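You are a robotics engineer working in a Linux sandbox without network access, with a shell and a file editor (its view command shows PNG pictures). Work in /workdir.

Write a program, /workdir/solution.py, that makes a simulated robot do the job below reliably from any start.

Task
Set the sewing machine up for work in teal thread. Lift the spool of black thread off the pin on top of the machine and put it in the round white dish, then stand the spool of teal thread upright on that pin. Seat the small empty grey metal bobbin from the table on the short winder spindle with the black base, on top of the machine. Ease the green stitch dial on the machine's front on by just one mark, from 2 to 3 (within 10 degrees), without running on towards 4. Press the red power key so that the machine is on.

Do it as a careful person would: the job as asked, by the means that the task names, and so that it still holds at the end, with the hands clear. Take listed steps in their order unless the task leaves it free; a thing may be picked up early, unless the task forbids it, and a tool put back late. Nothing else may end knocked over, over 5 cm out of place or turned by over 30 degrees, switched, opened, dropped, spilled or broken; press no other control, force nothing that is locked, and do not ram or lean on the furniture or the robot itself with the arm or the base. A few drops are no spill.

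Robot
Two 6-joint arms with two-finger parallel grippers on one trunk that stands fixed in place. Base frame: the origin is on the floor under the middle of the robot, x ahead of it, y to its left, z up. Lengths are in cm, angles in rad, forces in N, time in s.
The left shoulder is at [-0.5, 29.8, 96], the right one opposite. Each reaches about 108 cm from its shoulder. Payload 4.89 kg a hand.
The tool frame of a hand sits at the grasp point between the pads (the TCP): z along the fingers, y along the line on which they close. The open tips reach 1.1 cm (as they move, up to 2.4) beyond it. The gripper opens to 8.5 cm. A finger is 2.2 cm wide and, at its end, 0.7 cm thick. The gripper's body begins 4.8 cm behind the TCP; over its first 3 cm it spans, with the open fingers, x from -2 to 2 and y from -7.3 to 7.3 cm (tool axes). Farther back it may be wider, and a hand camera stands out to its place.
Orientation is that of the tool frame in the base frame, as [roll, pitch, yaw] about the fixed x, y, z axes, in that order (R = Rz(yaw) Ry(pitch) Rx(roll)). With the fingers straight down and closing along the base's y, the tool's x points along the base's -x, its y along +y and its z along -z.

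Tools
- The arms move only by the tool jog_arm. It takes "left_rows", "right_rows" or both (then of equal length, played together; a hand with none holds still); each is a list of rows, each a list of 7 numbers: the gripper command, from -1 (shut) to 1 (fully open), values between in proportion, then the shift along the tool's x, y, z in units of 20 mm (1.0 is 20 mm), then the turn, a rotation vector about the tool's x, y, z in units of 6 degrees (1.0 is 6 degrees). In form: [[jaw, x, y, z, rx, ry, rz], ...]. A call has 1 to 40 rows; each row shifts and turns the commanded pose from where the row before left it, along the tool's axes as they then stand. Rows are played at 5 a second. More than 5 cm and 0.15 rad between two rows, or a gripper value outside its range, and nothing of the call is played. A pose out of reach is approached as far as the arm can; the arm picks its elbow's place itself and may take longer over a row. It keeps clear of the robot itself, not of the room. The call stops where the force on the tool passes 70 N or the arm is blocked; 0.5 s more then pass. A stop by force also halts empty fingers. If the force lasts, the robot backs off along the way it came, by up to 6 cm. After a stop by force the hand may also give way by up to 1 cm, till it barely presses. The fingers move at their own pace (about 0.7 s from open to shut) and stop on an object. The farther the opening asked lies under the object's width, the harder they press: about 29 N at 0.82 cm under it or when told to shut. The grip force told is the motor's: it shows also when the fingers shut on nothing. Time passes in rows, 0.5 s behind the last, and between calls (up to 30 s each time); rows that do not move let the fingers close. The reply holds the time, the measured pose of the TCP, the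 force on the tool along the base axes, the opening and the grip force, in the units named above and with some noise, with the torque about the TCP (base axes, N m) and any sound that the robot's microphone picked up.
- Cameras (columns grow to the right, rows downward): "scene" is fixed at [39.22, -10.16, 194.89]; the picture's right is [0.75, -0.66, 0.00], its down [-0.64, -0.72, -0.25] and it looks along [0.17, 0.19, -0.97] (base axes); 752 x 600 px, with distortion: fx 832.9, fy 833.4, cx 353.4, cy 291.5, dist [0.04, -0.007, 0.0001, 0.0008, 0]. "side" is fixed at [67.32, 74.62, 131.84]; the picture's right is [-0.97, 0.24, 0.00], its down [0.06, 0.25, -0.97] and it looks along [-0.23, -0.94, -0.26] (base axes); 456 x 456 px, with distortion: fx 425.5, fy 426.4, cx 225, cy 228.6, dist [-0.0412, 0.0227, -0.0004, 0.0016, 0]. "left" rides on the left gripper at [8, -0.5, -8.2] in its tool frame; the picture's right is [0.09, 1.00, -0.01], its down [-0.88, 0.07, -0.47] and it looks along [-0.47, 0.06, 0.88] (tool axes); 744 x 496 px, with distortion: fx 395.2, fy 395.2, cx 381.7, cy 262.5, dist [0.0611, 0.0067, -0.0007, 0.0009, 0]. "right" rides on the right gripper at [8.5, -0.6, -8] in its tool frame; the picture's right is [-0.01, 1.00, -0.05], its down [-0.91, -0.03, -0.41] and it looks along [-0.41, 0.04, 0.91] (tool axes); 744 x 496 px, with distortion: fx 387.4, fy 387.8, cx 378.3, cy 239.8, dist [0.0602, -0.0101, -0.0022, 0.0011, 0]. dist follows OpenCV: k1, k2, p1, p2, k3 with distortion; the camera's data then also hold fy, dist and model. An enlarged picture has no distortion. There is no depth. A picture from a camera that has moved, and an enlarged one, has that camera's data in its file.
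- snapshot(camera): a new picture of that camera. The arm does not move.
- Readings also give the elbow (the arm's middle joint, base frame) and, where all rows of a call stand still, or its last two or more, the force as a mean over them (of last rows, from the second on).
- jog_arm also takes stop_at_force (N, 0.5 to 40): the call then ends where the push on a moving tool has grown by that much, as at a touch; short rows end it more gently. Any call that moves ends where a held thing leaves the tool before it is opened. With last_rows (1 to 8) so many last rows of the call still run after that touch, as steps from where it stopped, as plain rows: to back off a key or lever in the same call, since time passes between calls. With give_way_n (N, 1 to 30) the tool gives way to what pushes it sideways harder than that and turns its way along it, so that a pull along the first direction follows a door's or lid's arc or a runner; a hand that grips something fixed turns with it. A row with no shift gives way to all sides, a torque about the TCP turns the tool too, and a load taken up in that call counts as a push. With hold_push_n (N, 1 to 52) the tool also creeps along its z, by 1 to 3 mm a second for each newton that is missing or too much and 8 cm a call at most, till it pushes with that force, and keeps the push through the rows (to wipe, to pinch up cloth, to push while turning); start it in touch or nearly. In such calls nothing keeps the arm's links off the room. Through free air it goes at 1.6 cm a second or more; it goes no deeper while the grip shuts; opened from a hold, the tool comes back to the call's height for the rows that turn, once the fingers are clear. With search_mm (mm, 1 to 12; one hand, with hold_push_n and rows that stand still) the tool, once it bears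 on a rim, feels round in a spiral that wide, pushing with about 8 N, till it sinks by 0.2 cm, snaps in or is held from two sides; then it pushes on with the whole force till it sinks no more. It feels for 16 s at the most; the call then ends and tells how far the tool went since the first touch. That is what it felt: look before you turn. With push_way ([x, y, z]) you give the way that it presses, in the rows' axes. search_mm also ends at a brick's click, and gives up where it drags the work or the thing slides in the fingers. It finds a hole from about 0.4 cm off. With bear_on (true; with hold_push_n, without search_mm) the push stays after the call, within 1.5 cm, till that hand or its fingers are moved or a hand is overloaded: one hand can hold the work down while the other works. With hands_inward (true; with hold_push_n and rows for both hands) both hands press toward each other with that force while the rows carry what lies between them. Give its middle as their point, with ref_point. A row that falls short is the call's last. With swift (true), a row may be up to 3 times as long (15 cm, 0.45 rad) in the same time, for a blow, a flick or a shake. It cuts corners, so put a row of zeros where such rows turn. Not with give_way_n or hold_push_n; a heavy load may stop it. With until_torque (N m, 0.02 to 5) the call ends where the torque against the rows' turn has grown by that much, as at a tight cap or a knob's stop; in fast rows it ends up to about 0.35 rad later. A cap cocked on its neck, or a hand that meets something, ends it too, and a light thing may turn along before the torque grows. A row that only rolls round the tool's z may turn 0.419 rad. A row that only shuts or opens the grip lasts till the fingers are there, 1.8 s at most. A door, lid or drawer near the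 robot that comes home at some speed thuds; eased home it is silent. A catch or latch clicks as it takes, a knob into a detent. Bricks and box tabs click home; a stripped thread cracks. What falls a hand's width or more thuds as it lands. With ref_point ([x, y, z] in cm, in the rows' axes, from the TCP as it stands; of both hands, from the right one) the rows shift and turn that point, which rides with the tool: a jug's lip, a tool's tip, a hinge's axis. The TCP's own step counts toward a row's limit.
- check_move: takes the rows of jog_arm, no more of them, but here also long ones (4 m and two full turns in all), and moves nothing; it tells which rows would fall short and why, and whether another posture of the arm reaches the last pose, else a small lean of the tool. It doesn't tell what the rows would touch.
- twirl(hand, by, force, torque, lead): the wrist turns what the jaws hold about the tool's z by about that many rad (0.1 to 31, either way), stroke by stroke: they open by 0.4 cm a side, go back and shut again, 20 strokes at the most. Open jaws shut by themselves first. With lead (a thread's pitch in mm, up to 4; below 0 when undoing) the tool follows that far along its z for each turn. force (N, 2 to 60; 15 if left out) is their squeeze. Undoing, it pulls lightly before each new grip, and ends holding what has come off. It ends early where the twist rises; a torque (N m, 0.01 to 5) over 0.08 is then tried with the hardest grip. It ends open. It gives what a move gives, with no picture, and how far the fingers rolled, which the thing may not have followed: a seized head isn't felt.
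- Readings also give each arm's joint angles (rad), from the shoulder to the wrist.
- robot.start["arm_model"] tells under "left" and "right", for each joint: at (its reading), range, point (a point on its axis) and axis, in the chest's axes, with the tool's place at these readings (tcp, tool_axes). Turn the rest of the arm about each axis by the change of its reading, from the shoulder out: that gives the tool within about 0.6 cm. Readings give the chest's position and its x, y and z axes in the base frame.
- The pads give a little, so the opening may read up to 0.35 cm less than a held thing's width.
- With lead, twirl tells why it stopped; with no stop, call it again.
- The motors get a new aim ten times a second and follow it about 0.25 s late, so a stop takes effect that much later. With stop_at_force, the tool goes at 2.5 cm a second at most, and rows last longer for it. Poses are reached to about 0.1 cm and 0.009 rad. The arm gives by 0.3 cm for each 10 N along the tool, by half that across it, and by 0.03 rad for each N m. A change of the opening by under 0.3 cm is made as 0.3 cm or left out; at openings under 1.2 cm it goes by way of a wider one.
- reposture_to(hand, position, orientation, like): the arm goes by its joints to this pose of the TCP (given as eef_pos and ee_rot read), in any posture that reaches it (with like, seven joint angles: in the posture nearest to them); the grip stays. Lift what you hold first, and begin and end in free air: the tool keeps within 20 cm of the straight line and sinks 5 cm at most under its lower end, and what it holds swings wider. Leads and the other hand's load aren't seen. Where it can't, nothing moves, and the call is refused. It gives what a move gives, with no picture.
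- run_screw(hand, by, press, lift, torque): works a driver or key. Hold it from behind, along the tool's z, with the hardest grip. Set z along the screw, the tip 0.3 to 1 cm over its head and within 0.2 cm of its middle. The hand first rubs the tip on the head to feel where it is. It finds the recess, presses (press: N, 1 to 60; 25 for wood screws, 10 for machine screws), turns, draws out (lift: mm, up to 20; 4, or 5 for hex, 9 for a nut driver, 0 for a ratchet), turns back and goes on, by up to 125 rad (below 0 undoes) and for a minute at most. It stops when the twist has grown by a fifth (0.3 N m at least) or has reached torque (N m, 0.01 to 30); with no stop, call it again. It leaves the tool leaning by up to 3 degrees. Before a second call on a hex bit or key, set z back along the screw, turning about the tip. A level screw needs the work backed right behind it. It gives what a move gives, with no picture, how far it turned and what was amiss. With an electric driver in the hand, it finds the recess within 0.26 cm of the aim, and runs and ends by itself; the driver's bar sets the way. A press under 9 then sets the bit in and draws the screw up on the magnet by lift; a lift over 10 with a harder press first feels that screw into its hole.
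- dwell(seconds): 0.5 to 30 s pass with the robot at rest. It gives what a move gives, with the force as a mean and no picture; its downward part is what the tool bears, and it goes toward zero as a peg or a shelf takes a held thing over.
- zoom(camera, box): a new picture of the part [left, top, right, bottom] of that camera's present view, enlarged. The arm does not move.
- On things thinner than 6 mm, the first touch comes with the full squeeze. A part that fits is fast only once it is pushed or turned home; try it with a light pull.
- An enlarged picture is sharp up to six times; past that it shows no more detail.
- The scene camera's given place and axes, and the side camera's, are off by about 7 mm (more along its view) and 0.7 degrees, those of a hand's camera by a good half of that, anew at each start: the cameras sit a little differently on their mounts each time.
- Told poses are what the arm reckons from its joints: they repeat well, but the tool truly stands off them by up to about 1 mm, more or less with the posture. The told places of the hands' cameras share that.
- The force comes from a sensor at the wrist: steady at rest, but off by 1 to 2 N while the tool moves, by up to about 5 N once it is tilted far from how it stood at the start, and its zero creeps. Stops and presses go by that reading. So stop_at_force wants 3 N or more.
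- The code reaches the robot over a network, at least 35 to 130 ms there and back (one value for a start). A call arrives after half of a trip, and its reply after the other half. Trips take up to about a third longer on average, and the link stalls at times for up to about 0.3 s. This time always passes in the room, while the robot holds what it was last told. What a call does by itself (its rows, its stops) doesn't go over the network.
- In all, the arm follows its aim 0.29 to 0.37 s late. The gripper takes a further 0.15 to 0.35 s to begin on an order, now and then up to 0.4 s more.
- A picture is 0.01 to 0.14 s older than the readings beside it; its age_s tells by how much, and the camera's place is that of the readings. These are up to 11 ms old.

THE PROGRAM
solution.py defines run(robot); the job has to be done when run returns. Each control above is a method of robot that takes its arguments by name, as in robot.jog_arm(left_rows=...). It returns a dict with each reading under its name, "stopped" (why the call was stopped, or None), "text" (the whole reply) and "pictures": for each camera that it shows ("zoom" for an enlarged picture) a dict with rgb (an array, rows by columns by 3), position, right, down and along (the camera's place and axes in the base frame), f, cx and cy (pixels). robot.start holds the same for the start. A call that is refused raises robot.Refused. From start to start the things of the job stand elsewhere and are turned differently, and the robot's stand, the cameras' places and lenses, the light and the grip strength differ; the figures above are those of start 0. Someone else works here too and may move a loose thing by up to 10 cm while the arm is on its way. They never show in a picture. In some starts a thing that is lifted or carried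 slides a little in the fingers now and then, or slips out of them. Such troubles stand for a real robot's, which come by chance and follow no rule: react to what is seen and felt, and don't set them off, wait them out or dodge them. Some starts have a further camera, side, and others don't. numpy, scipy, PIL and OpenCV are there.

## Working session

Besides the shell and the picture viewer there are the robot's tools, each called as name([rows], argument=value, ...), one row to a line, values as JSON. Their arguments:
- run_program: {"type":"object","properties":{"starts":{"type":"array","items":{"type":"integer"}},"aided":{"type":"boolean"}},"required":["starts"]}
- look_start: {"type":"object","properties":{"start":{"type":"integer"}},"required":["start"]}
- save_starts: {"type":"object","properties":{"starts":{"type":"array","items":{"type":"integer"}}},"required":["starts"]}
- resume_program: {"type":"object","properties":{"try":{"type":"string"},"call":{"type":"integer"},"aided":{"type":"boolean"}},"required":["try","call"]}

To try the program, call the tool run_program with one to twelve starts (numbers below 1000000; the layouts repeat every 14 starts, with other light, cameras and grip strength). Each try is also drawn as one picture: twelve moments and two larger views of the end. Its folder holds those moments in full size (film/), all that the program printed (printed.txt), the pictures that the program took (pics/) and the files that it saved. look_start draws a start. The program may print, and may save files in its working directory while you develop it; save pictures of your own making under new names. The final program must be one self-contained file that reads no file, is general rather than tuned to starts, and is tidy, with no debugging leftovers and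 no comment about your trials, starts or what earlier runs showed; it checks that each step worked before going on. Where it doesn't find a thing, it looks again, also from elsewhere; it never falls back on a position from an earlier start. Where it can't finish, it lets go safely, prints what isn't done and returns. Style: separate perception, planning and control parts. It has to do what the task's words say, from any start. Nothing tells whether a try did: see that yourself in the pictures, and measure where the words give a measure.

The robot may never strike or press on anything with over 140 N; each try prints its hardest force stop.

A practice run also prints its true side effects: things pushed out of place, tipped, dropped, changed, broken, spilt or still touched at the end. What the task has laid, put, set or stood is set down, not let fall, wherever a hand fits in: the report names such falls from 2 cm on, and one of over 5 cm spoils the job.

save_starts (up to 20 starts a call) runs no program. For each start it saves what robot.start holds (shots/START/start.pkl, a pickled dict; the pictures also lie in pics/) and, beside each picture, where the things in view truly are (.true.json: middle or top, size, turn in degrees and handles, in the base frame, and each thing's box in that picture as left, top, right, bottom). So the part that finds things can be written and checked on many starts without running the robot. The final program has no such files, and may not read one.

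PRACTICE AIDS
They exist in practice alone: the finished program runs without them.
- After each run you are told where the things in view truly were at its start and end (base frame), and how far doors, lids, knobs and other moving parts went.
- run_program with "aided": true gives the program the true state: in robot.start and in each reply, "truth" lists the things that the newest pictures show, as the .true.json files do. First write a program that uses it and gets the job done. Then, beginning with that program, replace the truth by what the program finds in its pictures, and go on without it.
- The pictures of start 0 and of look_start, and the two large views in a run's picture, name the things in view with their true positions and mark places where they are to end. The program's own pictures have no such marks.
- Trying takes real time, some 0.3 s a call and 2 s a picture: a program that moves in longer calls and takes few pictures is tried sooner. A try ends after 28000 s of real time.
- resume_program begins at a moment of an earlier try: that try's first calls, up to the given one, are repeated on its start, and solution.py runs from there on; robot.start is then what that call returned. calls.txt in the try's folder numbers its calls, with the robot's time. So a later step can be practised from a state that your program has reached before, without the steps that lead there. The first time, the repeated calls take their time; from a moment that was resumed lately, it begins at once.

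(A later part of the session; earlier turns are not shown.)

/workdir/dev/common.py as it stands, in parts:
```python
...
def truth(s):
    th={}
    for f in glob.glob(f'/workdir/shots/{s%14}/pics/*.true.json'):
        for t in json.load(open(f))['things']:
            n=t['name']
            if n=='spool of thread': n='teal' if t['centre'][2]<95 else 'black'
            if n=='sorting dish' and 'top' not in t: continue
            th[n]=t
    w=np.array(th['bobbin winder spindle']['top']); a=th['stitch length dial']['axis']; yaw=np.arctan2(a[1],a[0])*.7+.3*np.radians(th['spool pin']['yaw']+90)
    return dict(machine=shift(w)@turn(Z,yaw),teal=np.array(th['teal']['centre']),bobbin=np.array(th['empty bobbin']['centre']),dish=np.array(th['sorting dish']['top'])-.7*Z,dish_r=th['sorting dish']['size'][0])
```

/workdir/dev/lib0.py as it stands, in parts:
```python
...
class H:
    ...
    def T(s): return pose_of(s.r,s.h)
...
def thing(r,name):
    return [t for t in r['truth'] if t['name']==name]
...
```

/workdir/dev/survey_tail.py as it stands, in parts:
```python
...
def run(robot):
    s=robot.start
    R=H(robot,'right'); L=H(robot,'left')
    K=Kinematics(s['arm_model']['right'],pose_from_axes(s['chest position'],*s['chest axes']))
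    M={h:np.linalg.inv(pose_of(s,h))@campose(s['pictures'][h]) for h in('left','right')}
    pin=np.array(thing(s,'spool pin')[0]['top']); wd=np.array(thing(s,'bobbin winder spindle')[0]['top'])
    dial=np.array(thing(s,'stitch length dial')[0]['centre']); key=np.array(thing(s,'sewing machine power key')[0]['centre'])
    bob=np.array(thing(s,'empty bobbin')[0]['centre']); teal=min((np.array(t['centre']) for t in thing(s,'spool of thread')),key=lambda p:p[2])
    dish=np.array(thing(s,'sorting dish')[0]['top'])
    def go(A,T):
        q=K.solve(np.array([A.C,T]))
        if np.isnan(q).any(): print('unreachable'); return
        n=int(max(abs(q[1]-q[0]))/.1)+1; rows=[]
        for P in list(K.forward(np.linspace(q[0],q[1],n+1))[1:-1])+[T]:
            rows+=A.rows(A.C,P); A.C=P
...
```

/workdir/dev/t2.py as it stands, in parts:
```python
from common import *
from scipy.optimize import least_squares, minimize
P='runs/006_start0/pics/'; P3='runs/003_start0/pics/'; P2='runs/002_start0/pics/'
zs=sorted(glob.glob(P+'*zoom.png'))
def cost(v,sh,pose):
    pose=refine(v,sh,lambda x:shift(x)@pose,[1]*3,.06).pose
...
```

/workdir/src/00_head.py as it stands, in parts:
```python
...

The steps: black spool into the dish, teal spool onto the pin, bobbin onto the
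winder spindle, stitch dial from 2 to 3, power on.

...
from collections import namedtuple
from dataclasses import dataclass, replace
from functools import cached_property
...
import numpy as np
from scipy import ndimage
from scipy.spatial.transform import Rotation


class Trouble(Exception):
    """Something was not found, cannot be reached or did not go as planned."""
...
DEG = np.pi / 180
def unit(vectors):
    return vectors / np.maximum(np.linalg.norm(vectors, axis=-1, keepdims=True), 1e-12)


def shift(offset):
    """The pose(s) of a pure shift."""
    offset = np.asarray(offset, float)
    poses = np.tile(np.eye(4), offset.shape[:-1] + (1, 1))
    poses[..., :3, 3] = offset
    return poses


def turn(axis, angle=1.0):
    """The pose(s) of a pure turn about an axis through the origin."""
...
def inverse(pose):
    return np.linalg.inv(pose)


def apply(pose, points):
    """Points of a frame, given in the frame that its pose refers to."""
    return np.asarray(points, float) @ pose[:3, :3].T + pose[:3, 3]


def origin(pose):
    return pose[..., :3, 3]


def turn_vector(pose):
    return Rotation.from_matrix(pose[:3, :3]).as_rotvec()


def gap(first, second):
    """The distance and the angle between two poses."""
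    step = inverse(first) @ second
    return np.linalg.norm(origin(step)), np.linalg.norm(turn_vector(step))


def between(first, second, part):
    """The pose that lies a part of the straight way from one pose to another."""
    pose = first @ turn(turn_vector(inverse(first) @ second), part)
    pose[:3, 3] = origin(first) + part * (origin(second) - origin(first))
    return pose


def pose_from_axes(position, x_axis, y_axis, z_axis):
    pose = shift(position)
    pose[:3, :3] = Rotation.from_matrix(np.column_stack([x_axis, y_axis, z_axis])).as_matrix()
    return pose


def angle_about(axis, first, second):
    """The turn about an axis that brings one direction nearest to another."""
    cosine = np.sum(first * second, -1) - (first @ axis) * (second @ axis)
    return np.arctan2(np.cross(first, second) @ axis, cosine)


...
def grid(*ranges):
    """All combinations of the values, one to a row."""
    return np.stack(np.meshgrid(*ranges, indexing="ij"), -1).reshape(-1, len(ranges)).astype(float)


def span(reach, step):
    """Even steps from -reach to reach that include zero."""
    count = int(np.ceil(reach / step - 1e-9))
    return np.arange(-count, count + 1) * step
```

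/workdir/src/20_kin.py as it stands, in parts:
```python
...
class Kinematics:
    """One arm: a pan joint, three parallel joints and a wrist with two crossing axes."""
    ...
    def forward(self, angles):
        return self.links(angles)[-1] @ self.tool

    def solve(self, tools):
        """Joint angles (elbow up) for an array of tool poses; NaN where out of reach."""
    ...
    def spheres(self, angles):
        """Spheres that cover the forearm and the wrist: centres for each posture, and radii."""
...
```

View /workdir/dev/m1.png

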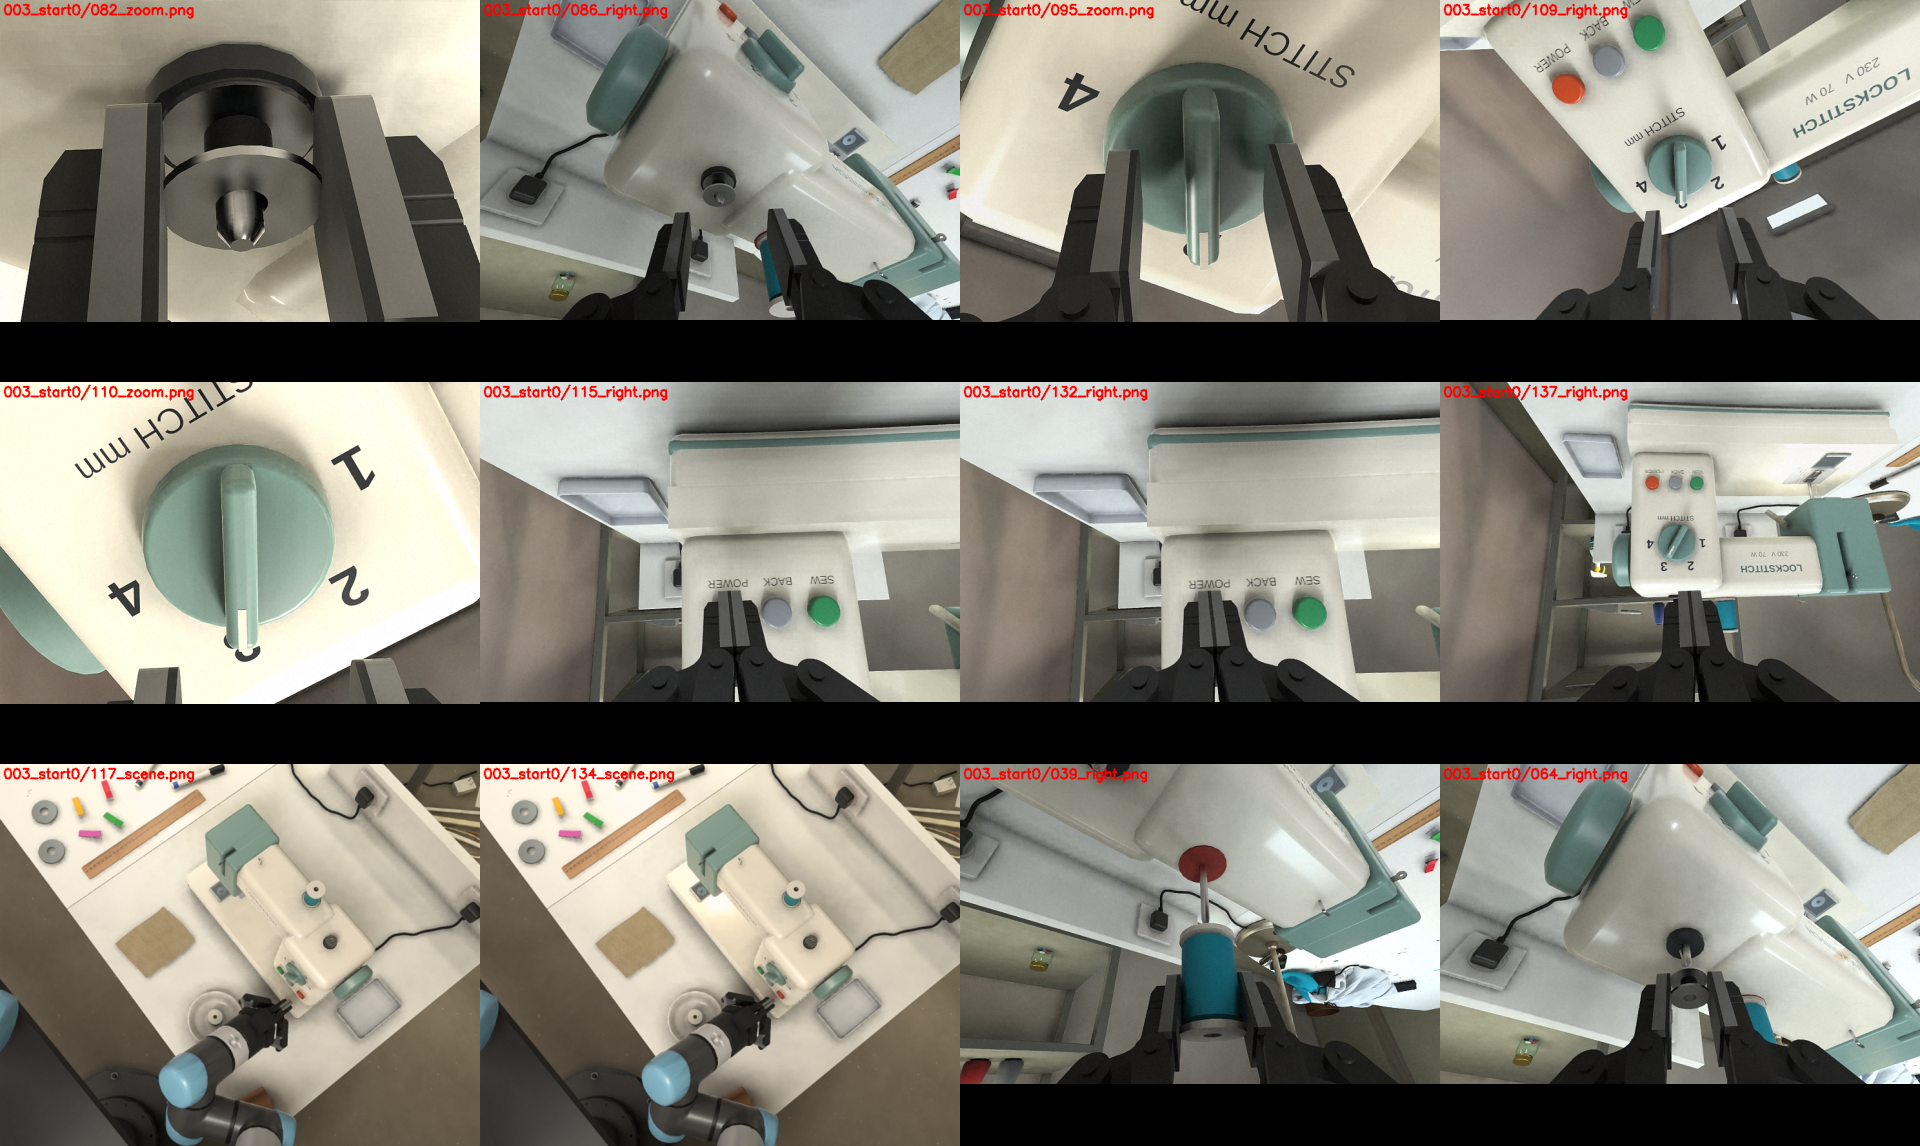

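```bash
cd /workdir && cp -r src dev/src_old && python - <<'EOF'
import re
p='src/00_head.py'; s=open(p).read()
s=s.replace('''from scipy import ndimage
from scipy.spatial.transform import Rotation
''','''from scipy.optimize import least_squares
from scipy.sparse.csgraph import dijkstra
from scipy.spatial.transform import Rotation
''').replace("from dataclasses import dataclass, replace","from dataclasses import dataclass")
s=s.replace('''def angle_about(''','''def raised(pose, height):
    return shift(height * Z) @ pose


def heading(azimuth, dip):
    """The direction that points at an azimuth and dips below the horizontal."""
    return np.cos(dip) * (np.cos(azimuth) * X + np.sin(azimuth) * Y) - np.sin(dip) * Z


def ring(point, count):
    """A point repeated evenly round the z axis."""
    return turn(Z, np.arange(count) * 2 * np.pi / count)[:, :3, :3] @ point


def angle_about(''')
s=s.rstrip('\n')+'''


def ramp(values, low, high):
    return np.clip((values - low) / (high - low), 0, 1)


Drum = namedtuple("Drum", "radius low high")  # a cylinder about the z axis
Box = namedtuple("Box", "low high")           # two opposite corners


def distance_to(solid, points):
    """How far points lie outside a box or a drum; below zero inside it."""
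    if isinstance(solid, Drum):
        points = np.stack([np.hypot(points[..., 0], points[..., 1]), points[..., 2]], -1)
        solid = Box((-solid.radius, solid.low), (solid.radius, solid.high))
    beyond = np.maximum(np.array(solid.low) - points, points - np.array(solid.high))
    return np.linalg.norm(np.maximum(beyond, 0), axis=-1) + np.minimum(beyond.max(-1), 0)


def slab_crossing(start, way, low, high):
    """Where the lines start + t * way enter and leave the range from low to high."""
    way = np.where(abs(way) < 1e-9, 1e-9, way)
    first, second = (low - start) / way, (high - start) / way
    return np.minimum(first, second), np.maximum(first, second)


def hidden_by_drum(points, eye, drum, skin=0.012):
    way = eye - points
    enter, leave = slab_crossing(points[:, 2], way[:, 2], drum.low + skin, drum.high - skin)
    length = np.maximum(np.sum(way[:, :2] ** 2, 1), 1e-12)
    nearest = -np.sum(points[:, :2] * way[:, :2], 1) / length
    outside = (np.sum(points[:, :2] ** 2, 1) - (drum.radius - skin) ** 2) / length
    half = np.sqrt(np.maximum(nearest ** 2 - outside, 0))
    return np.minimum(leave, nearest + half) > np.maximum(np.maximum(enter, nearest - half), 0)


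def hidden_by_screens(points, eye, screens):
    """Which points lie behind any of the screens, given as pairs of a pose and a box."""
    hidden = np.zeros(len(points), bool)
    for pose, box in screens:
        start, end = apply(inverse(pose), points), apply(inverse(pose), eye)
        enter, leave = slab_crossing(start, end - start, np.array(box.low), np.array(box.high))
        hidden |= np.minimum(leave.min(1), 1) > np.maximum(enter.max(1), 0)
    return hidden


'''
open(p,'w').write(s)
EOF
cat > src/10_view.py <<'EOF'
# =============================================================================
# Perception: pictures, and fitting known shapes to their edges
# =============================================================================

@dataclass(frozen=True)
class Shape:
    """A turned part: drums on a common z axis, and a hole through them."""
    drums: tuple
    bore: float = 0.0

    @property
    def radius(self):
        return max(drum.radius for drum in self.drums)

    @property
    def low(self):
        return min(drum.low for drum in self.drums)

    @property
    def high(self):
        return max(drum.high for drum in self.drums)

    def scaled(self, size):
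        return Shape(tuple(Drum(*(size * np.array(drum))) for drum in self.drums), size * self.bore)

    def outline(self, eye):
        """Points on the edges that show from an eye, and the edges' directions there."""
        spacing = self.radius / 10
        rims = [(drum.radius, z) for drum in self.drums for z in {drum.low, drum.high}]
        rims += [(self.bore, z) for z in {self.low, self.high} if self.bore]
        points, ways = [], []
        for radius, z in rims:
            spokes = ring(X, max(32, int(2 * np.pi * radius / spacing)))
            points.append(radius * spokes + z * Z)
            ways.append(np.cross(Z, spokes))
        distance, bearing = np.hypot(*eye[:2]), np.arctan2(eye[1], eye[0])
        for drum, side in itertools.product(self.drums, (-1, 1)):
            if distance > drum.radius:
                foot = drum.radius * heading(bearing + side * np.arccos(drum.radius / distance), 0)
                count = int((drum.high - drum.low) * distance / np.linalg.norm(eye) / spacing)
                points.append(foot + np.outer(np.linspace(drum.low, drum.high, count + 2)[1:-1], Z))
                ways.append(np.tile(Z, (count, 1)))
        points, ways = np.vstack(points), np.vstack(ways)
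        shown = ~np.any([hidden_by_drum(points, eye, drum) for drum in self.drums], 0)
        return points[shown], ways[shown]


def camera_pose(picture):
    return pose_from_axes(*(picture[key] for key in ("position", "right", "down", "along")))


def sample(image, pixels):
    """An image's values at pixel places of any array shape; zero outside the image."""
    flat = np.clip(pixels, -1e4, 1e4).reshape(-1, 2).astype(np.float32)
    padded = np.pad(flat, ((0, 1024 - len(flat) % 1024), (0, 0))).reshape(-1, 1024, 2)
    values = cv2.remap(image, padded, None, cv2.INTER_LINEAR).reshape((-1,) + image.shape[2:])
    return values[:len(flat)].reshape(pixels.shape[:-1] + image.shape[2:])


def blur(image, sigma):
    return cv2.GaussianBlur(np.asarray(image, np.float32), (0, 0), sigma)


class View:
    """A picture freed of distortion, its camera's pose, and the screens that hide things in it."""

    def __init__(self, picture, correction=np.eye(4), screens=()):
        self.size = np.array(picture["rgb"].shape[1::-1])
        self.lens = np.array([[picture["f"], 0, picture["cx"]],
                              [0, picture.get("fy", picture["f"]), picture["cy"]], [0, 0, 1]], float)
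        places, _ = cv2.initUndistortRectifyMap(
            self.lens, np.array(picture.get("dist", np.zeros(5)), float), None, self.lens,
            self.size.tolist(), cv2.CV_32FC2)
        self.rgb = cv2.remap(np.asarray(picture["rgb"], np.float32), places, None,
                             cv2.INTER_CUBIC, borderMode=cv2.BORDER_REPLICATE).clip(0, 255)
        self.pose = camera_pose(picture) @ correction
        self.eye = origin(self.pose)
        self.projection = self.lens @ inverse(self.pose)[:3]
        self.screens = screens
        self.fields = {}

    def project(self, points):
        scaled = apply(self.projection, points)
        return scaled[..., :2] / np.maximum(scaled[..., 2:], 1e-3)

    def scale(self, point):
        """Pixels to a cm at a point."""
        return self.lens[0, 0] / max(apply(self.projection, point)[2], 1.0)

    def shows(self, points):
        pixels = self.project(points)
        inside = np.all((pixels > 2) & (pixels < self.size - 3), -1)
        return inside & ~hidden_by_screens(points, self.eye, self.screens)

    def colours(self, points):
        return sample(self.smooth, self.project(points))

    @cached_property
    def white(self):
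        return np.percentile(self.rgb[::4, ::4], 85, axis=(0, 1)).astype(np.float32)

    @cached_property
    def smooth(self):
        return blur(self.rgb, 1.0)

    @cached_property
    def slopes(self):
        return [cv2.Sobel(self.smooth, cv2.CV_32F, dx, 1 - dx, scale=1 / 8) for dx in (1, 0)]

    @cached_property
    def grain(self):
        """The slope from which on an edge stands out of the picture's noise."""
        across, down = self.slopes
        steepness = np.sqrt(np.mean(across ** 2 + down ** 2, 2))
        return max(0.6, 3.0 * float(np.percentile(steepness, 35)))

    @cached_property
    def edges(self):
        """Thin edges as vectors at twice their normal's angle, so that their sign drops out."""
        across, down = self.slopes
        doubled = np.dstack([np.mean(across ** 2 - down ** 2, 2), np.mean(2 * across * down, 2)])
        power = np.linalg.norm(doubled, axis=2)
        angle = np.arctan2(doubled[..., 1], doubled[..., 0]) / 2
        normals = np.dstack([np.cos(angle), np.sin(angle)])
        pixels = np.dstack(np.meshgrid(*map(np.arange, self.size)))
        crest = (power >= sample(power, pixels + normals)) & (power > sample(power, pixels - normals))
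        return doubled * (crest * power / (power ** 2 + self.grain ** 4))[..., None]

    def edge_field(self, width):
        """The edges spread over a width in pixels, 1 on a clear edge."""
        sigma = 2 ** (round(2 * np.log2(np.clip(width, 0.8, 16))) / 2)
        if sigma not in self.fields:
            self.fields[sigma] = blur(self.edges, sigma) * float(np.sqrt(2 * np.pi) * sigma)
        return self.fields[sigma]

    def trace(self, shape, pose):
        """A shape's edge points, in its own frame, and their normals in the picture."""
        points, ways = shape.outline(apply(inverse(pose), self.eye))
        along = unit(self.project(apply(pose, points + 0.01 * ways)) - self.project(apply(pose, points)))
        return points, along[:, ::-1] * (1, -1)

    def nearest_edges(self, pixels, normals, reach):
        """How far along each normal the likeliest edge lies (pixels); NaN where there is none."""
        steps = span(reach + 1, 0.5)
        places = pixels[:, None] + steps[:, None] * normals[:, None]
        across, down = (sample(slope, places) for slope in self.slopes)
        outward = across * normals[:, :1, None] + down * normals[:, 1:, None]
        steep = np.sqrt(np.mean(outward ** 2, 2))
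        square_on = steep ** 2 > 0.75 * np.mean(across ** 2 + down ** 2, 2)
        before, at, after = steep[:, :-2], steep[:, 1:-1], steep[:, 2:]
        peak = (at >= before) & (at > after) & (at > self.grain) & square_on[:, 1:-1]
        offsets = steps[1:-1] + 0.25 * peak * (after - before) / np.maximum(2 * at - before - after, 1e-6)
        merit = (peak & (abs(offsets) <= reach)) * at / (at + 2 * self.grain)
        merit = merit * np.exp(-(offsets / reach) ** 2)
        rows, best = np.arange(len(pixels)), merit.argmax(1)
        return np.where(merit[rows, best] > 0, offsets[rows, best], np.nan)


def search(view, shape, poses, offsets, step, keep, least=0.0):
    """Of the poses, each shifted by the offsets, the few whose outlines lie best on edges."""
    found = []
    for pose in poses:
        points, normals = view.trace(shape, pose)
        field = view.edge_field(0.6 * step * view.scale(origin(pose)))
        x, y = normals[::2].T.astype(np.float32)
        edges = sample(field, view.project(apply(pose, points[::2]) + offsets[:, None]))
        scores = np.clip(edges[..., 0] * (x * x - y * y) + edges[..., 1] * 2 * x * y, -0.2, 1).mean(1)
        for _ in range(keep):
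            best = scores.argmax()
            found.append((scores[best], shift(offsets[best]) @ pose))
            scores[np.linalg.norm(offsets - offsets[best], axis=1) < 2.5 * step] = -1
    found.sort(key=lambda entry: -entry[0])
    return [pose for score, pose in found[:keep] if score > least]


Fit = namedtuple("Fit", "pose quality camera")
NO_FIT = Fit(np.eye(4), 0.0, np.eye(4))
GOOD_FIT = 0.55


def refine(view, shape, place, spread, reach):
    """Fit a shape to the edges within reach of its outline.

    place(values) gives the shape's pose, and spread tells how far each value may
    stray from zero. The quality is the part of the outline that ends on an edge.
    """
    spread = np.asarray(spread, float)
    values = np.zeros(len(spread))
    scale = view.scale(origin(place(values)))
    close = max(0.022 * shape.radius, 1.1 / scale)

    def match(width):
        pose = place(values)
        points, normals = view.trace(shape, pose)
        pixels, shown = view.project(apply(pose, points)), view.shows(apply(pose, points))
        offsets = view.nearest_edges(pixels, normals, width * scale)
        met = shown & np.isfinite(offsets)
        targets = np.sum(pixels * normals, 1) + offsets
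        return points[met], normals[met], targets[met], met.sum() / max(shown.sum(), 0.6 * len(met), 1)

    def misses(trial):
        return (np.sum(view.project(apply(place(trial), points)) * normals, 1) - targets) / scale

    for width in np.geomspace(max(reach, 2 * close), 1.5 * close, 5):
        points, normals, targets, _ = match(width)
        for _ in range(3):
            miss = misses(values)
            slopes = np.column_stack([(misses(values + step) - miss) / 1e-4
                                      for step in 1e-4 * np.eye(len(values))])
            weighted = slopes.T / (1 + (3 * miss / width) ** 2) / width ** 2
            values -= np.linalg.solve(weighted @ slopes + np.diag(spread ** -2),
                                      weighted @ miss + values / spread ** 2)
    return Fit(place(values), match(close)[3], view.pose)


def best_fit(fits):
    return max(fits, key=lambda fit: fit.quality, default=NO_FIT)


def locate(view, shape, poses, reach, lean=1e-5):
    """Find a shape within reach of any of some poses; its size tells its distance.

    lean is how far its axis may be expected to stray from theirs.
    """
    def settle(start):
        def place(values):
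            return shift(values[:3]) @ start @ turn((*values[3:], 0))
        return refine(view, shape, place, (1, 1, 1, lean, lean), 2 * step)

    step = shape.radius / 10
    ray = unit(origin(poses[0]) - view.eye)
    across = unit(np.cross(view.pose[:3, 1], ray))
    offsets = grid(span(reach, step), span(reach, step)) @ np.array([across, np.cross(ray, across)])
    trials = [shift(depth * ray) @ pose for pose in poses for depth in span(reach - 0.3, 0.8)]
    return best_fit(map(settle, search(view, shape, trials, offsets, step, keep=4)))


def triangulate(fits, correction=np.eye(4)):
    """From fits in several views: a thing's place, its size against the shape's, and the misses."""
    rows, values = [[0, 0, 0, 1]], [1]
    for fit in fits:
        camera = fit.camera @ correction
        ray = camera[:3, :3] @ origin(inverse(fit.camera) @ fit.pose)
        trust = np.eye(3) - 0.7 * np.outer(unit(ray), unit(ray))
        rows.extend(trust @ np.column_stack([np.eye(3), -ray]))
        values.extend(trust @ origin(camera))
    solution = np.linalg.lstsq(rows, values, rcond=None)[0]
    return solution[:3], solution[3], (rows @ solution - values)[1:]


def camera_correction(series):
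    """The change to the camera's pose under which each series of fits meets in one point."""
    def correction(values):
        return shift(values[:3]) @ turn(values[3:])

    def misses(values):
        prior = values * np.repeat((0.02, 1.0), 3)
        return np.concatenate([triangulate(fits, correction(values))[2] for fits in series] + [prior])

    return correction(least_squares(misses, np.zeros(6), loss="soft_l1", f_scale=0.03).x)


EOF
cat > src/12_find.py <<'EOF'
# =============================================================================
# Perception: the things of the job
# =============================================================================

@dataclass(frozen=True, eq=False)
class Thing:
    """How a thing looks, the room that it takes, and how high it bears what is put on it."""
    name: str
    shape: Shape
    bulk: Drum
    colour: str = ""
    floor: float = 0.0


def reel(name, colour, radius, height, flange, core, bore):
    """Two flanges on a core, with the origin in the middle."""
    half = height / 2
    drums = (Drum(radius, -half, flange - half), Drum(core, flange - half, half - flange),
             Drum(radius, half - flange, half))
    return Thing(name, Shape(drums, bore), Drum(radius, -half, half), colour)


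SPOOL = dict(radius=1.54, height=5.0, flange=0.3, core=1.41, bore=0.41)
BLACK_SPOOL = reel("black spool", "dark", **SPOOL)
TEAL_SPOOL = reel("teal spool", "teal", **SPOOL)
BOBBIN = reel("bobbin", "", radius=1.02, height=1.15, flange=0.125, core=0.43, bore=0.31)
DISH = Thing("dish", Shape((Drum(6.0, 3.4, 3.4),)), Drum(6.3, 0, 3.6), "light", floor=0.7)
WINDER = Thing("winder spindle", Shape((Drum(1.185, -0.43, 0),)), Drum(1.2, 0, 1.7))
PIN = Thing("spool pin", Shape((Drum(1.68, -0.15, 0),)), Drum(1.2, 0, 5.0))
DIAL = Thing("stitch dial", Shape((Drum(2.4, 0.1, 0.6),)), Drum(2.5, 0, 2.02))
POWER_KEY = Thing("power key", Shape((Drum(0.92, 0, 0.58),)), Drum(1.0, 0, 0.65), "red")

# The machine's frame: the origin lies where the winder spindle leaves its base,
# x points from the front to the back, y toward the needle and z up.
FACING_FRONT = turn(Y, -90 * DEG)
MACHINE_PARTS = {WINDER: np.eye(4),
                 PIN: shift((2.5, 8.0, 0.17)),
                 DIAL: shift((-6.3, -0.2, -6.64)) @ FACING_FRONT,
                 POWER_KEY: shift((-6.3, -3.3, -15.24)) @ FACING_FRONT}
TABLE = Box((-50, -35, -30), (30, 60, -27.43))
MACHINE_BODY = (Box((-8.5, -6.5, -30), (8.5, 32.5, -20.1)),    # bed
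                Box((-6.3, -6.3, -21), (6.3, 5.3, -0.45)),     # pillar
                Box((-4.6, 5.3, -8.5), (4.9, 20.5, 0.0)),      # arm
                Box((-5.4, 20.3, -14.0), (5.6, 29.5, 0.5)),    # head
                Box((-3.6, -9.1, -9.9), (4.2, -6.3, -2.0)))    # handwheel
DIAL_FACE, DIAL_RIDGE = 1.1, 0.8  # how far the face stands out, and how thick the ridge on it is
DIAL_MARKS = {1: -90 * DEG, 2: -30 * DEG, 3: 30 * DEG, 4: 90 * DEG}  # clockwise from the top


class Scene:
    """What is known of the work place: the poses and the measured shapes of its things."""

    def __init__(self):
        self.machine = None
        self.poses = {}
        self.shapes = {}

    def place_machine(self, pose):
        self.machine = pose
        self.poses.update({part: pose @ place for part, place in MACHINE_PARTS.items()})

    def screens(self):
        return [(self.machine, box) for box in MACHINE_BODY if self.machine is not None]

    def shape(self, thing):
        return self.shapes.get(thing, thing.shape)

    def seat(self, thing, holder):
        """The pose of a reel that stands in the dish, on the pin or on the spindle."""
        return raised(shift(origin(self.poses[holder])), holder.floor - self.shape(thing).low)


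def colour_classes(rgb, white):
    """How well colours fit each name, from 0 to 1, given the picture's white."""
    red, green, blue = np.moveaxis((rgb + 3) / (white + 3), -1, 0)
    level = (red + green + blue) / 3
    cool, leafy = (green - red) / (green + red), (green - blue) / (green + blue)
    return {"light": ramp(level, 0.45, 0.65) * ramp(abs(cool), 0.09, 0.05),
            "dark": ramp(level, 0.42, 0.28) * ramp(abs(cool), 0.3, 0.2),
            "green": ramp(cool, 0.04, 0.1) * ramp(leafy, -0.04, -0.01) * ramp(level, 0.2, 0.3),
            "teal": ramp(cool, 0.15, 0.3) * ramp(abs(leafy), 0.25, 0.15),
            "red": ramp(cool, -0.12, -0.25)}


def share_of(view, colour, points):
    """The share of the points that have a colour; a half where none of them shows."""
    points = points[view.shows(points)]
    return colour_classes(view.colours(points), view.white)[colour].mean() if len(points) else 0.5


def machine_swatches():
    """Patches of the machine's surface as (colour, points, outward normal, weight)."""
    return [("green", grid((-4.2, 0, 4.2), (21.3, 25, 28.7), [0.4]), Z, 2),
            ("green", grid([-5.2], (21.5, 28.5), (-12.5, -7, -1.5)), -X, 1),
            ("green", grid((-1, 0.3, 1.6), [-7.6], [-2.3]), Z, 1),
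            ("green", grid([-7.3], (-1.4, 1), (-7.8, -5.4)), -X, 1),
            ("light", grid((-3, 0, 3), (13, 19), [0]), Z, 1),
            ("light", grid((-4.5, 4.5), (-4.5, 3.5), [-0.45]), Z, 1),
            ("light", grid([-6.3], (-4, 3.5), (-12.5, -2.5)), -X, 1),
            ("light", grid([-4.6], (8, 19), (-7, -1.5)), -X, 1),
            ("light", ring(2.2 * X - 0.45 * Z, 8), Z, 1),
            ("dark", ring(0.75 * X, 6), Z, 2),
            ("red", grid([-6.9], [-3.3], [-15.2]), -X, 1)]


def find_machine(views):
    """The machine's rough pose: the one for which its colours match the pictures best."""
    maps = [colour_classes(view.rgb, view.white) for view in views]

    def poses_of(states):
        return shift(states[..., :3]) @ turn(Z, states[..., 3]) @ shift(-9 * Y)

    def score(states, softness):
        poses, total = poses_of(states), np.zeros(len(states))
        for view, classes in zip(views, maps):
            sigma = softness * view.scale(states[:, :3].mean(0))
            soft = {name: blur(image, min(sigma, 20)) for name, image in classes.items()}
            for colour, points, normal, weight in machine_swatches():
                placed = points @ poses[:, :3, :3].swapaxes(1, 2) + origin(poses)[:, None]
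                facing = np.sum(poses[:, :3, :3] @ normal * unit(view.eye - placed[:, 0]), 1)
                match = sample(soft[colour], view.project(placed)).mean(1)
                total += weight * ramp(facing, 0, 0.2) * match
        return total

    states = grid(np.arange(40, 100, 3), span(45, 3), np.arange(90, 123, 3), span(36, 9) * DEG)
    for step in (1.5, 0.8, 0.4):
        best = states[np.argsort(-score(states, step))[:int(150 * step)]]
        states = (best[:, None] + grid(*[span(step, step)] * 4) * (1, 1, 1, 3 * DEG)).reshape(-1, 4)
        states = np.unique(states.round(4), axis=0)
    return poses_of(states[score(states, 0.3).argmax()])


def machine_through(winder, pin):
    """The machine's pose from the place of its winder and a point on its spool pin."""
    return shift(winder) @ turn(Z, angle_about(Z, origin(MACHINE_PARTS[PIN]), pin - winder))


def resting_spots(machine, middle, reach, step):
    """Spots on the table and on the machine within reach of a point, patch by patch."""
    around = apply(inverse(machine), middle) * (1, 1, 0) + grid(span(reach, step), span(reach, step), [0])
    for top in (TABLE, *MACHINE_BODY[:-1]):
        spots = around + top.high[2] * Z
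        spots = spots[distance_to(top, spots) < 1e-6]
        spots = spots[np.all([distance_to(box, spots + 0.1 * Z) > 0 for box in MACHINE_BODY], 0)]
        patches = np.floor(spots[:, :2] / 8) @ (1000, 1)
        for patch in np.unique(patches):
            yield apply(machine, spots[patches == patch])


def resting_poses(thing, lying):
    """The ways in which a thing rests on a spot; a dish's pose is stretched to its width."""
    if thing is DISH:
        return [np.diag([size, size, 1, 1]) for size in 1 + span(0.15, 0.05)]
    if lying:
        return list(shift(thing.shape.radius * Z) @ turn(Z, np.arange(0, 180, 12) * DEG) @ FACING_FRONT)
    return [shift(-thing.shape.low * Z)]


def refine_resting(view, thing, pose, reach):
    """Fit a thing that rests on a level top."""
    def place(values):
        if thing is DISH:
            return shift((*values[:2], 0)) @ pose @ np.diag([1 + values[2], 1 + values[2], 1, 1])
        return shift((*values[:2], 0)) @ pose @ turn(pose[2, :3], values[2])
    return refine(view, thing.shape, place, (1, 1, 0.3), reach)


def likeness(view, thing, pose):
    """How well the colours round a pose suit a loose thing, from 0 to 1."""
    shape, eye = thing.shape, apply(inverse(pose), view.eye)
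    fit = ramp(share_of(view, "light", origin(pose) + ring((shape.radius + 2) * X, 16)), 0.0, 0.3)
    if thing is DISH:
        inside = np.vstack([ring(part * shape.radius * X + shape.high * Z, 12) for part in (0.5, 0.8)])
        return fit * ramp(share_of(view, thing.colour, apply(pose, inside)), 0.3, 0.7)
    face = np.sign(eye[2]) * shape.high * Z
    if abs(unit(eye - face)[2]) > 0.5:
        hole, flange = (np.median(view.colours(apply(pose, ring(radius * X + face, 8))))
                        for radius in (0.3 * shape.bore, 0.65 * shape.radius))
        fit *= 0.5 + 0.5 * ramp(hole / (flange + 1), 0.95, 0.8)
    if thing.colour and abs(unit(eye)[2]) < 0.98:
        side = shape.drums[1].radius * unit(eye * (1, 1, 0)) + np.outer((-0.5, -0.25, 0), face)
        fit *= 0.2 + 0.8 * ramp(share_of(view, thing.colour, apply(pose, side)), 0.0, 0.5)
    return fit


def find_resting(view, thing, machine, middle, reach, lying=False):
    """Candidates for a loose thing within reach of a point, the likeliest first."""
    step, fits = min(thing.shape.radius / 5, 0.3), []
    for spots in resting_spots(machine, middle, reach, step):
        if not view.shows(spots[::7] + Z).any():
            continue
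        centre = spots.mean(0)
        poses = [shift(centre) @ pose for pose in resting_poses(thing, lying)]
        for start in search(view, thing.shape, poses, spots - centre, step, keep=2, least=0.2):
            fit = refine_resting(view, thing, start, 1.5 * step)
            fits.append(fit._replace(quality=fit.quality * likeness(view, thing, fit.pose)))
    fits.sort(key=lambda fit: -fit.quality)
    return [fit for i, fit in enumerate(fits)
            if all(np.linalg.norm(origin(fit.pose - other.pose)) > 1.5 for other in fits[:i])]


def pointer_angle(view, dial):
    """Where the white line on the dial's ridge points, clockwise from the top."""
    angles = span(180, 1) * DEG
    strip = grid((1.2, 1.4, 1.6, 1.8, 2.0), (-0.26, 0, 0.26), [DIAL.bulk.high])
    red = view.colours(np.array([apply(pose, strip) for pose in dial @ turn(Z, -angles)]))[..., 0]
    left, line, right = np.moveaxis(red.reshape(len(angles), -1, 3), 2, 0)
    contrast = np.median((line - np.maximum(left, right)) / (line + 10), 1)
    if contrast.max() < 0.1:
        raise Trouble("the dial's pointer does not show")
    peak = angles[contrast.argmax()]
    weights = np.maximum(contrast - contrast.max() / 2, 0) * (abs(angles - peak) < 10 * DEG)
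    return np.average(angles, weights=weights)


def lamp_glow(view, machine):
    """How bright the bed is by the needle, where the machine's lamp shines, against its other end."""
    def brightness(along):
        spots = grid((-5, -3.5, -2), along, [MACHINE_BODY[0].high[2]])
        return np.median(view.colours(apply(machine, spots)))
    return brightness((17.5, 19, 20.5)) / (brightness((7, 8, 9)) + 1)


EOF
cat > src/14_cams.py <<'EOF'
class Cameras:
    """Takes the pictures; those of the working hand come with its corrected camera pose."""

    SHARPEST_ZOOM = 6

    def __init__(self, robot, arm, scene):
        self.robot, self.arm, self.scene = robot, arm, scene
        self.first = View(robot.start["pictures"][arm.side])
        self.mount = inverse(arm.pose) @ self.first.pose
        self.correction = np.eye(4)

    def hand_view(self, picture):
        fingers = [(self.arm.pose, box) for box in finger_boxes(self.arm.width)]
        return View(picture, self.correction, self.scene.screens() + fingers)

    def other(self, camera):
        picture = self.robot.snapshot(camera=camera)["pictures"][camera]
        return View(picture, screens=self.scene.screens())

    def wide(self):
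        return self.hand_view(self.robot.snapshot(camera=self.arm.side)["pictures"][self.arm.side])

    def close_up(self, point, radius):
        """An enlarged picture of a ball round a point."""
        size = self.first.size
        local = apply(inverse(self.arm.pose @ self.mount @ self.correction), point)
        rim = self.first.project(apply(self.first.pose, local + ring(radius * X, 8)))
        part = np.clip(1.15 * max(np.ptp(rim, axis=0) / size), 1 / self.SHARPEST_ZOOM, 1)
        corner = np.clip(rim.mean(0) - part * size / 2, 0, (1 - part) * size)
        box = [int(value) for value in (*corner, *(corner + part * size))]
        return self.hand_view(self.robot.zoom(camera=self.arm.side, box=box)["pictures"]["zoom"])

    def measure(self, thing, poses, reach, lean=1e-5):
        """Fit a thing in a close-up, within reach of any of the poses."""
        shape = self.scene.shape(thing)
        view = self.close_up(origin(poses[0]), np.hypot(shape.radius, shape.high) + reach)
        return locate(view, shape, poses, reach, lean)


EOF
cat > src/22_plan.py <<'EOF'
# =============================================================================
# Planning: keeping clear, and choosing views, grasps and ways
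# =============================================================================

FULL_OPENING = 8.5
FINGER_SIDE = 1.1  # half of a finger's width
HOVER = 7.5        # the height over a grasp or a seat from which the hand goes straight down
BACK_OF_TABLE = Box((24, -60, -30), (60, 80, -8))  # kept out of, in the machine's frame

# How a reel is held by its top flange: the opening before the grasp, the fingers' best
# tilt from the reel's axis, and places for the flange's middle between the pads, best first.
Handling = namedtuple("Handling", "opening tilt pinches")
SPOOL_HANDLING = Handling(5.0, 30 * DEG, ((-0.2, 0, 1.0), (-0.2, 0, 1.6)))
HANDLING = {BLACK_SPOOL: SPOOL_HANDLING, TEAL_SPOOL: SPOOL_HANDLING,
            BOBBIN: Handling(3.6, 15 * DEG, ((0.2, 0, 1.75), (0.4, 0, 1.85), (-0.3, 0, 2.05)))}


def tip_reach(opening):
    """How far the fingertips reach beyond the tool point."""
    return 2.4 - 1.3 * (max(opening, 0) / FULL_OPENING) ** 2.7


def finger_boxes(opening):
    """Boxes round the two fingers and their linkage, in the tool's frame."""
    tip, pad, side = tip_reach(opening) + 0.05, opening / 2 - 0.03, FINGER_SIDE + 0.05
    return [Box((-side, pad, -5), (side, pad + 1.5, tip)), Box((-side, -pad - 1.5, -5), (side, -pad, tip)),
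            Box((-1.9, -7, -10), (1.9, 7, tip - 4.2))]


def finger_spheres(opening):
    """Rows of x, y, z and radius that cover the fingers, in the tool's frame."""
    tip, pad = tip_reach(opening), opening / 2
    one = np.vstack([grid((-FINGER_SIDE, FINGER_SIDE), (pad, pad + 0.7), [tip], [0]),
                     grid((-0.4, 0.4), [pad + 0.7], tip - np.array([1.3, 2.4, 3.5]), [0.7])])
    return np.vstack([one, one * (1, -1, 1, 1)])


def hand_spheres(opening, camera):
    """Rows of x, y, z and radius that cover the hand behind the fingers, with its camera."""
    tip, pad = tip_reach(opening), opening / 2
    one = np.array([(0, pad + 1.9, tip - 5.1, 1.4), (0, 4.3 + 0.22 * pad, -6.4 - 0.56 * pad, 1.6),
                    (0, 2.2, -7.2, 2.3), (0, 2.2, -9.5, 2.3)])
    fittings = [(-3.8, 0, -10.3, 2.1), (5.5, 0, -10.5, 1.7), (*apply(camera, -1.2 * Z), 2.0)]
    return np.vstack([one, one * (1, -1, 1, 1), fittings, grid([0], [0], np.linspace(-13.5, -26, 5), [4.1])])


def pointing(azimuth, tilt):
    """The orientation(s) with the fingers tilted from straight down toward an azimuth."""
    return turn(Z, azimuth) @ turn(Y, np.pi - tilt)


def rest_pose(side, height):
    """A hand's place aside of the work, from which its camera overlooks the table."""
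    outward = 1 if side == "left" else -1
    return shift((27, 42 * outward, height)) @ pointing(-45 * DEG * outward, 25 * DEG)


Choice = namedtuple("Choice", "cost tool")


class Planner:
    """Chooses poses and ways for one arm that keep it clear of what the scene holds."""

    JOINT_LEVERS = np.array([60, 60, 40, 25, 25, 12])  # about how far each joint moves the hand

    def __init__(self, kinematics, camera, scene, rest, other_rest):
        self.kinematics, self.camera, self.scene, self.rest = kinematics, camera, scene, rest
        self.other_hand = (other_rest, Box((-10, -15, -35), (15, 15, 3)))

    def room(self, centres, radii, without):
        """For each posture, how far its spheres stay from all solids but the named things."""
        scene = self.scene
        solids = [(scene.machine, box) for box in (TABLE, BACK_OF_TABLE, *MACHINE_BODY)]
        solids += [(pose, thing.bulk) for thing, pose in scene.poses.items() if thing not in without]
        return np.min([distance_to(solid, apply(inverse(pose), centres)) - radii
                       for pose, solid in solids + [self.other_hand]], axis=(0, 2))

    def clearances(self, angles, opening, without=(), load=()):
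        """For each posture, the room round the fingers with their load, and round the rest."""
        def placed(spheres):
            return spheres[:, :3] @ tools[:, :3, :3].swapaxes(1, 2) + origin(tools)[:, None], spheres[:, 3]

        tools = self.kinematics.forward(angles)
        fingers = placed(np.vstack([finger_spheres(opening), *load]))
        hand, arm = placed(hand_spheres(opening, self.camera)), self.kinematics.spheres(angles)
        apart = np.linalg.norm(origin(tools @ self.camera)[:, None] - arm[0], axis=2) - arm[1]
        bulk = np.minimum(self.room(*hand, without), self.room(*arm, without))
        return self.room(*fingers, without), np.minimum(bulk, apart.min(1) - 2)

    def costs(self, tools, opening, without=()):
        """How crowded and strained each pose is; infinite where it cannot be taken."""
        angles = self.kinematics.solve(tools)
        fingers, bulk = self.clearances(np.nan_to_num(angles), opening, without)
        _, _, elbow, _, swing, roll = angles.T
        strain = 2 * (swing - np.pi / 2) ** 2 + 0.2 * roll ** 2 + 8 * np.maximum(0.9 - elbow, 0) ** 2
        cost = strain + 0.5 * np.maximum(4.5 - bulk, 0) ** 2
        return np.where(np.isfinite(cost) & (fingers > 0.08) & (bulk > 0.8), cost, np.inf)

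    @staticmethod
    def cheapest(tools, costs):
        return Choice(costs.min(), tools[costs.argmin()])

    def view_pose(self, point, way, distance, opening):
        """A pose from which the hand's camera looks at a point, about along a way."""
        azimuths, tilts = grid(span(180, 15), np.arange(-20, 70, 10)).T * DEG
        tools = shift(point) @ pointing(azimuths, tilts) @ shift(-apply(self.camera, distance * Z))
        eyes = origin(tools @ self.camera)
        costs = self.costs(tools, opening) + 60 * (1 - unit(point - eyes) @ way)
        fingers, _ = self.clearances(np.nan_to_num(self.kinematics.solve(tools)), opening)
        costs[(fingers < 3) | hidden_by_screens(eyes, point, self.scene.screens())] = np.inf
        return self.cheapest(tools, costs)

    def holding_pose(self, thing, grip, pose, holder=None):
        """The best pose of the hand that has a reel, held with a grip, at a pose."""
        tools = pose @ turn(Z, span(180, 10) * DEG) @ inverse(grip)
        opening, without = HANDLING[thing].opening, (thing, holder)
        costs = sum(self.costs(raised(tools, height), opening, without) for height in (0, HOVER))
        return self.cheapest(tools, costs + 100 * abs(tools[:, 2, 1]))

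    def grasp(self, thing, holder, target):
        """A grasp of a reel with which it can be lifted off its holder and stood on a target."""
        handling, flange = HANDLING[thing], self.scene.shape(thing).drums[-1]
        pose, seat = self.scene.poses[thing], self.scene.seat(thing, target)
        ends = [end for end in (pose, pose @ turn(X, np.pi)) if end[2, 2] > -0.5]
        choices = []
        for tilt, (rank, pinch) in itertools.product(np.arange(0, 60, 5) * DEG, enumerate(handling.pinches)):
            grip = shift(pinch) @ turn(Y, tilt - np.pi) @ shift(-(flange.low + flange.high) / 2 * Z)
            cost = self.holding_pose(thing, grip, seat, target).cost + 4 * rank
            cost += 30 * (tilt - handling.tilt) ** 2
            takes = (self.holding_pose(thing, grip, end, holder) for end in ends if np.isfinite(cost))
            choices += [Choice(cost + take.cost, take.tool) for take in takes]
        return min(choices, key=lambda choice: choice.cost, default=Choice(np.inf, None))

    def dial_grasp(self, first, last, opening):
        """The hand's pose on the dial's ridge, in the dial's own frame, for a turn between angles."""
        leans = np.arange(0, 35, 5) * DEG
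        corner = tip_reach(DIAL_RIDGE) * Z + FINGER_SIDE * X
        grasps = shift(DIAL_FACE * Z - FINGER_SIDE * X) @ turn(Y, np.pi + leans) @ shift(-corner)
        grasps = shift(np.outer(2 * FINGER_SIDE * np.sin(leans), Z)) @ grasps
        costs = sum(self.costs(self.scene.poses[DIAL] @ turn(Z, -angle) @ grasps, opening, [DIAL])
                    for angle in np.linspace(first, last, 3))
        return self.cheapest(grasps, costs + 30 * leans ** 2)

    def key_press(self):
        """The pose in which the upper edge of the shut fingertips touches the power key."""
        face = apply(self.scene.poses[POWER_KEY], POWER_KEY.bulk.high * Z)
        tilts = np.arange(40, 75, 5) * DEG
        ahead = angle_about(Z, X, self.scene.machine[:3, 0])
        tools = shift(face) @ pointing(ahead, tilts) @ shift(FINGER_SIDE * X - tip_reach(0) * Z)
        return self.cheapest(tools, self.costs(tools, 0, [POWER_KEY]) + 30 * (tilts - 60 * DEG) ** 2)

    def route(self, angles, goal, opening, load=()):
        """Postures that lead from the present one to a pose, well clear of everything."""
        start, shoulder = self.kinematics.forward(angles), self.kinematics.points[0]
        stops = [goal, self.rest]
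        for end, (up, back) in itertools.product((start, goal), ((6, 0), (16, 0), (28, 0), (8, 10), (24, 12), (40, 15))):
            stops.append(shift(up * Z + back * unit((shoulder - origin(end)) * (1, 1, 0))) @ end)
        nodes = np.vstack([angles, self.kinematics.solve(np.array(stops))])
        if np.isnan(nodes[1, 0]):
            raise Trouble("a pose lies out of reach")
        nodes = nodes[np.isfinite(nodes[:, 0])]
        least = min(1.5, np.min(self.clearances(nodes[:2], opening, load=load)) - 0.3)
        costs = np.zeros((len(nodes), len(nodes)))
        for first, second in itertools.combinations(range(len(nodes)), 2):
            length = np.linalg.norm((nodes[first] - nodes[second]) * self.JOINT_LEVERS)
            postures = np.linspace(nodes[first], nodes[second], int(length / 2) + 2)
            room = np.minimum(*self.clearances(postures, opening, load=load))
            if room.min() > least:
                costs[first, second] = 3 + length * (1 + np.mean(np.maximum(5 - room, 0) ** 2))
        total, before = dijkstra(costs, directed=False, indices=1, return_predecessors=True)
        if np.isinf(total[0]):
            raise Trouble("there is no clear way for the arm")
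        order = [0]
        while order[-1] != 1:
            order.append(before[order[-1]])
        return nodes[order]


EOF
cat > src/30_arm.py <<'EOF'
# =============================================================================
# Control: one arm
# =============================================================================

FAST, STEADY, SLOW, CREEP = 4.0, 1.5, 0.4, 0.1  # cm to a row
TOUCH = 5.0


class Arm:
    """Moves one hand through poses and keeps its latest readings."""

    ROWS_IN_A_CALL = 40
    ROW_SHIFT, ROW_TURN = 2.0, 6 * DEG  # the units of a row
    FASTEST_TURN = 0.125

    def __init__(self, robot, side):
        self.robot, self.side = robot, side
        chest = pose_from_axes(robot.start["chest position"], *robot.start["chest axes"])
        self.kinematics = Kinematics(robot.start["arm_model"][side], chest)
        self.read(robot.start)
        self.opening = min(self.width, FULL_OPENING)

    def read(self, reply):
        roll, pitch, yaw = reply[f"{self.side}_ee_rot"]
        self.pose = shift(reply[f"{self.side}_eef_pos"]) @ turn(Z, yaw) @ turn(Y, pitch) @ turn(X, roll)
        self.angles = np.array(reply[f"{self.side}_joint angles"])[self.kinematics.used]
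        self.force = np.array(reply[f"{self.side}_force"], float)
        self.width = reply[f"{self.side}_grip_width"]
        self.clicked = "click" in str(reply.get("heard"))

    def row(self, step):
        motion = (*origin(step) / self.ROW_SHIFT, *turn_vector(step) / self.ROW_TURN)
        return [float(value) for value in (2 * self.opening / FULL_OPENING - 1, *motion)]

    def follow(self, poses, **options):
        """Go through the poses, one to a row. False if the arm was stopped on the way."""
        rows = [self.row(inverse(first) @ second) for first, second in zip([self.pose, *poses], poses)]
        for first in range(0, len(rows), self.ROWS_IN_A_CALL):
            options[f"{self.side}_rows"] = rows[first:first + self.ROWS_IN_A_CALL]
            try:
                reply = self.robot.jog_arm(**options)
            except self.robot.Refused as refusal:
                raise Trouble(f"a move was refused ({refusal})") from refusal
            self.read(reply)
            if reply["stopped"]:
                return False
        return True

    def steps(self, start, goal, pace, turn_pace=FASTEST_TURN):
        distance, angle = gap(start, goal)
        count = int(max(distance / pace, angle / turn_pace)) + 1
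        return [between(start, goal, (i + 1) / count) for i in range(count)]

    def move(self, goal, pace=STEADY, turn_pace=FASTEST_TURN):
        """Go straight to a pose and come to rest."""
        if not self.follow(self.steps(self.pose, goal, pace, turn_pace) + [goal]):
            raise Trouble("a move was stopped")

    def feel(self, goal, pace=SLOW, force=TOUCH):
        """Go straight toward a pose, but stop at a touch. True if there was one."""
        return not self.follow(self.steps(self.pose, goal, pace), stop_at_force=force)

    def sweep(self, postures, goal):
        """Go by the joints from posture to posture, and come to rest at the goal."""
        poses = []
        for first, second in zip(postures, postures[1:]):
            probes = self.kinematics.forward(np.linspace(first, second, 21))
            distance, angle = 20 * np.max([gap(*pair) for pair in zip(probes, probes[1:])], 0)
            count = int(max(distance / FAST, angle / self.FASTEST_TURN)) + 1
            poses.extend(self.kinematics.forward(np.linspace(first, second, count + 1)[1:]))
        if not self.follow(poses + [goal] * 2) or gap(self.pose, goal)[0] > 2:
            raise Trouble("the arm was held up on its way")

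    def set_opening(self, opening):
        if opening != self.opening:
            self.opening = opening
            self.follow([self.pose] * 2)

    def pause(self):
        self.read(self.robot.dwell(seconds=0.5))


EOF
```

```text
(no output)
```

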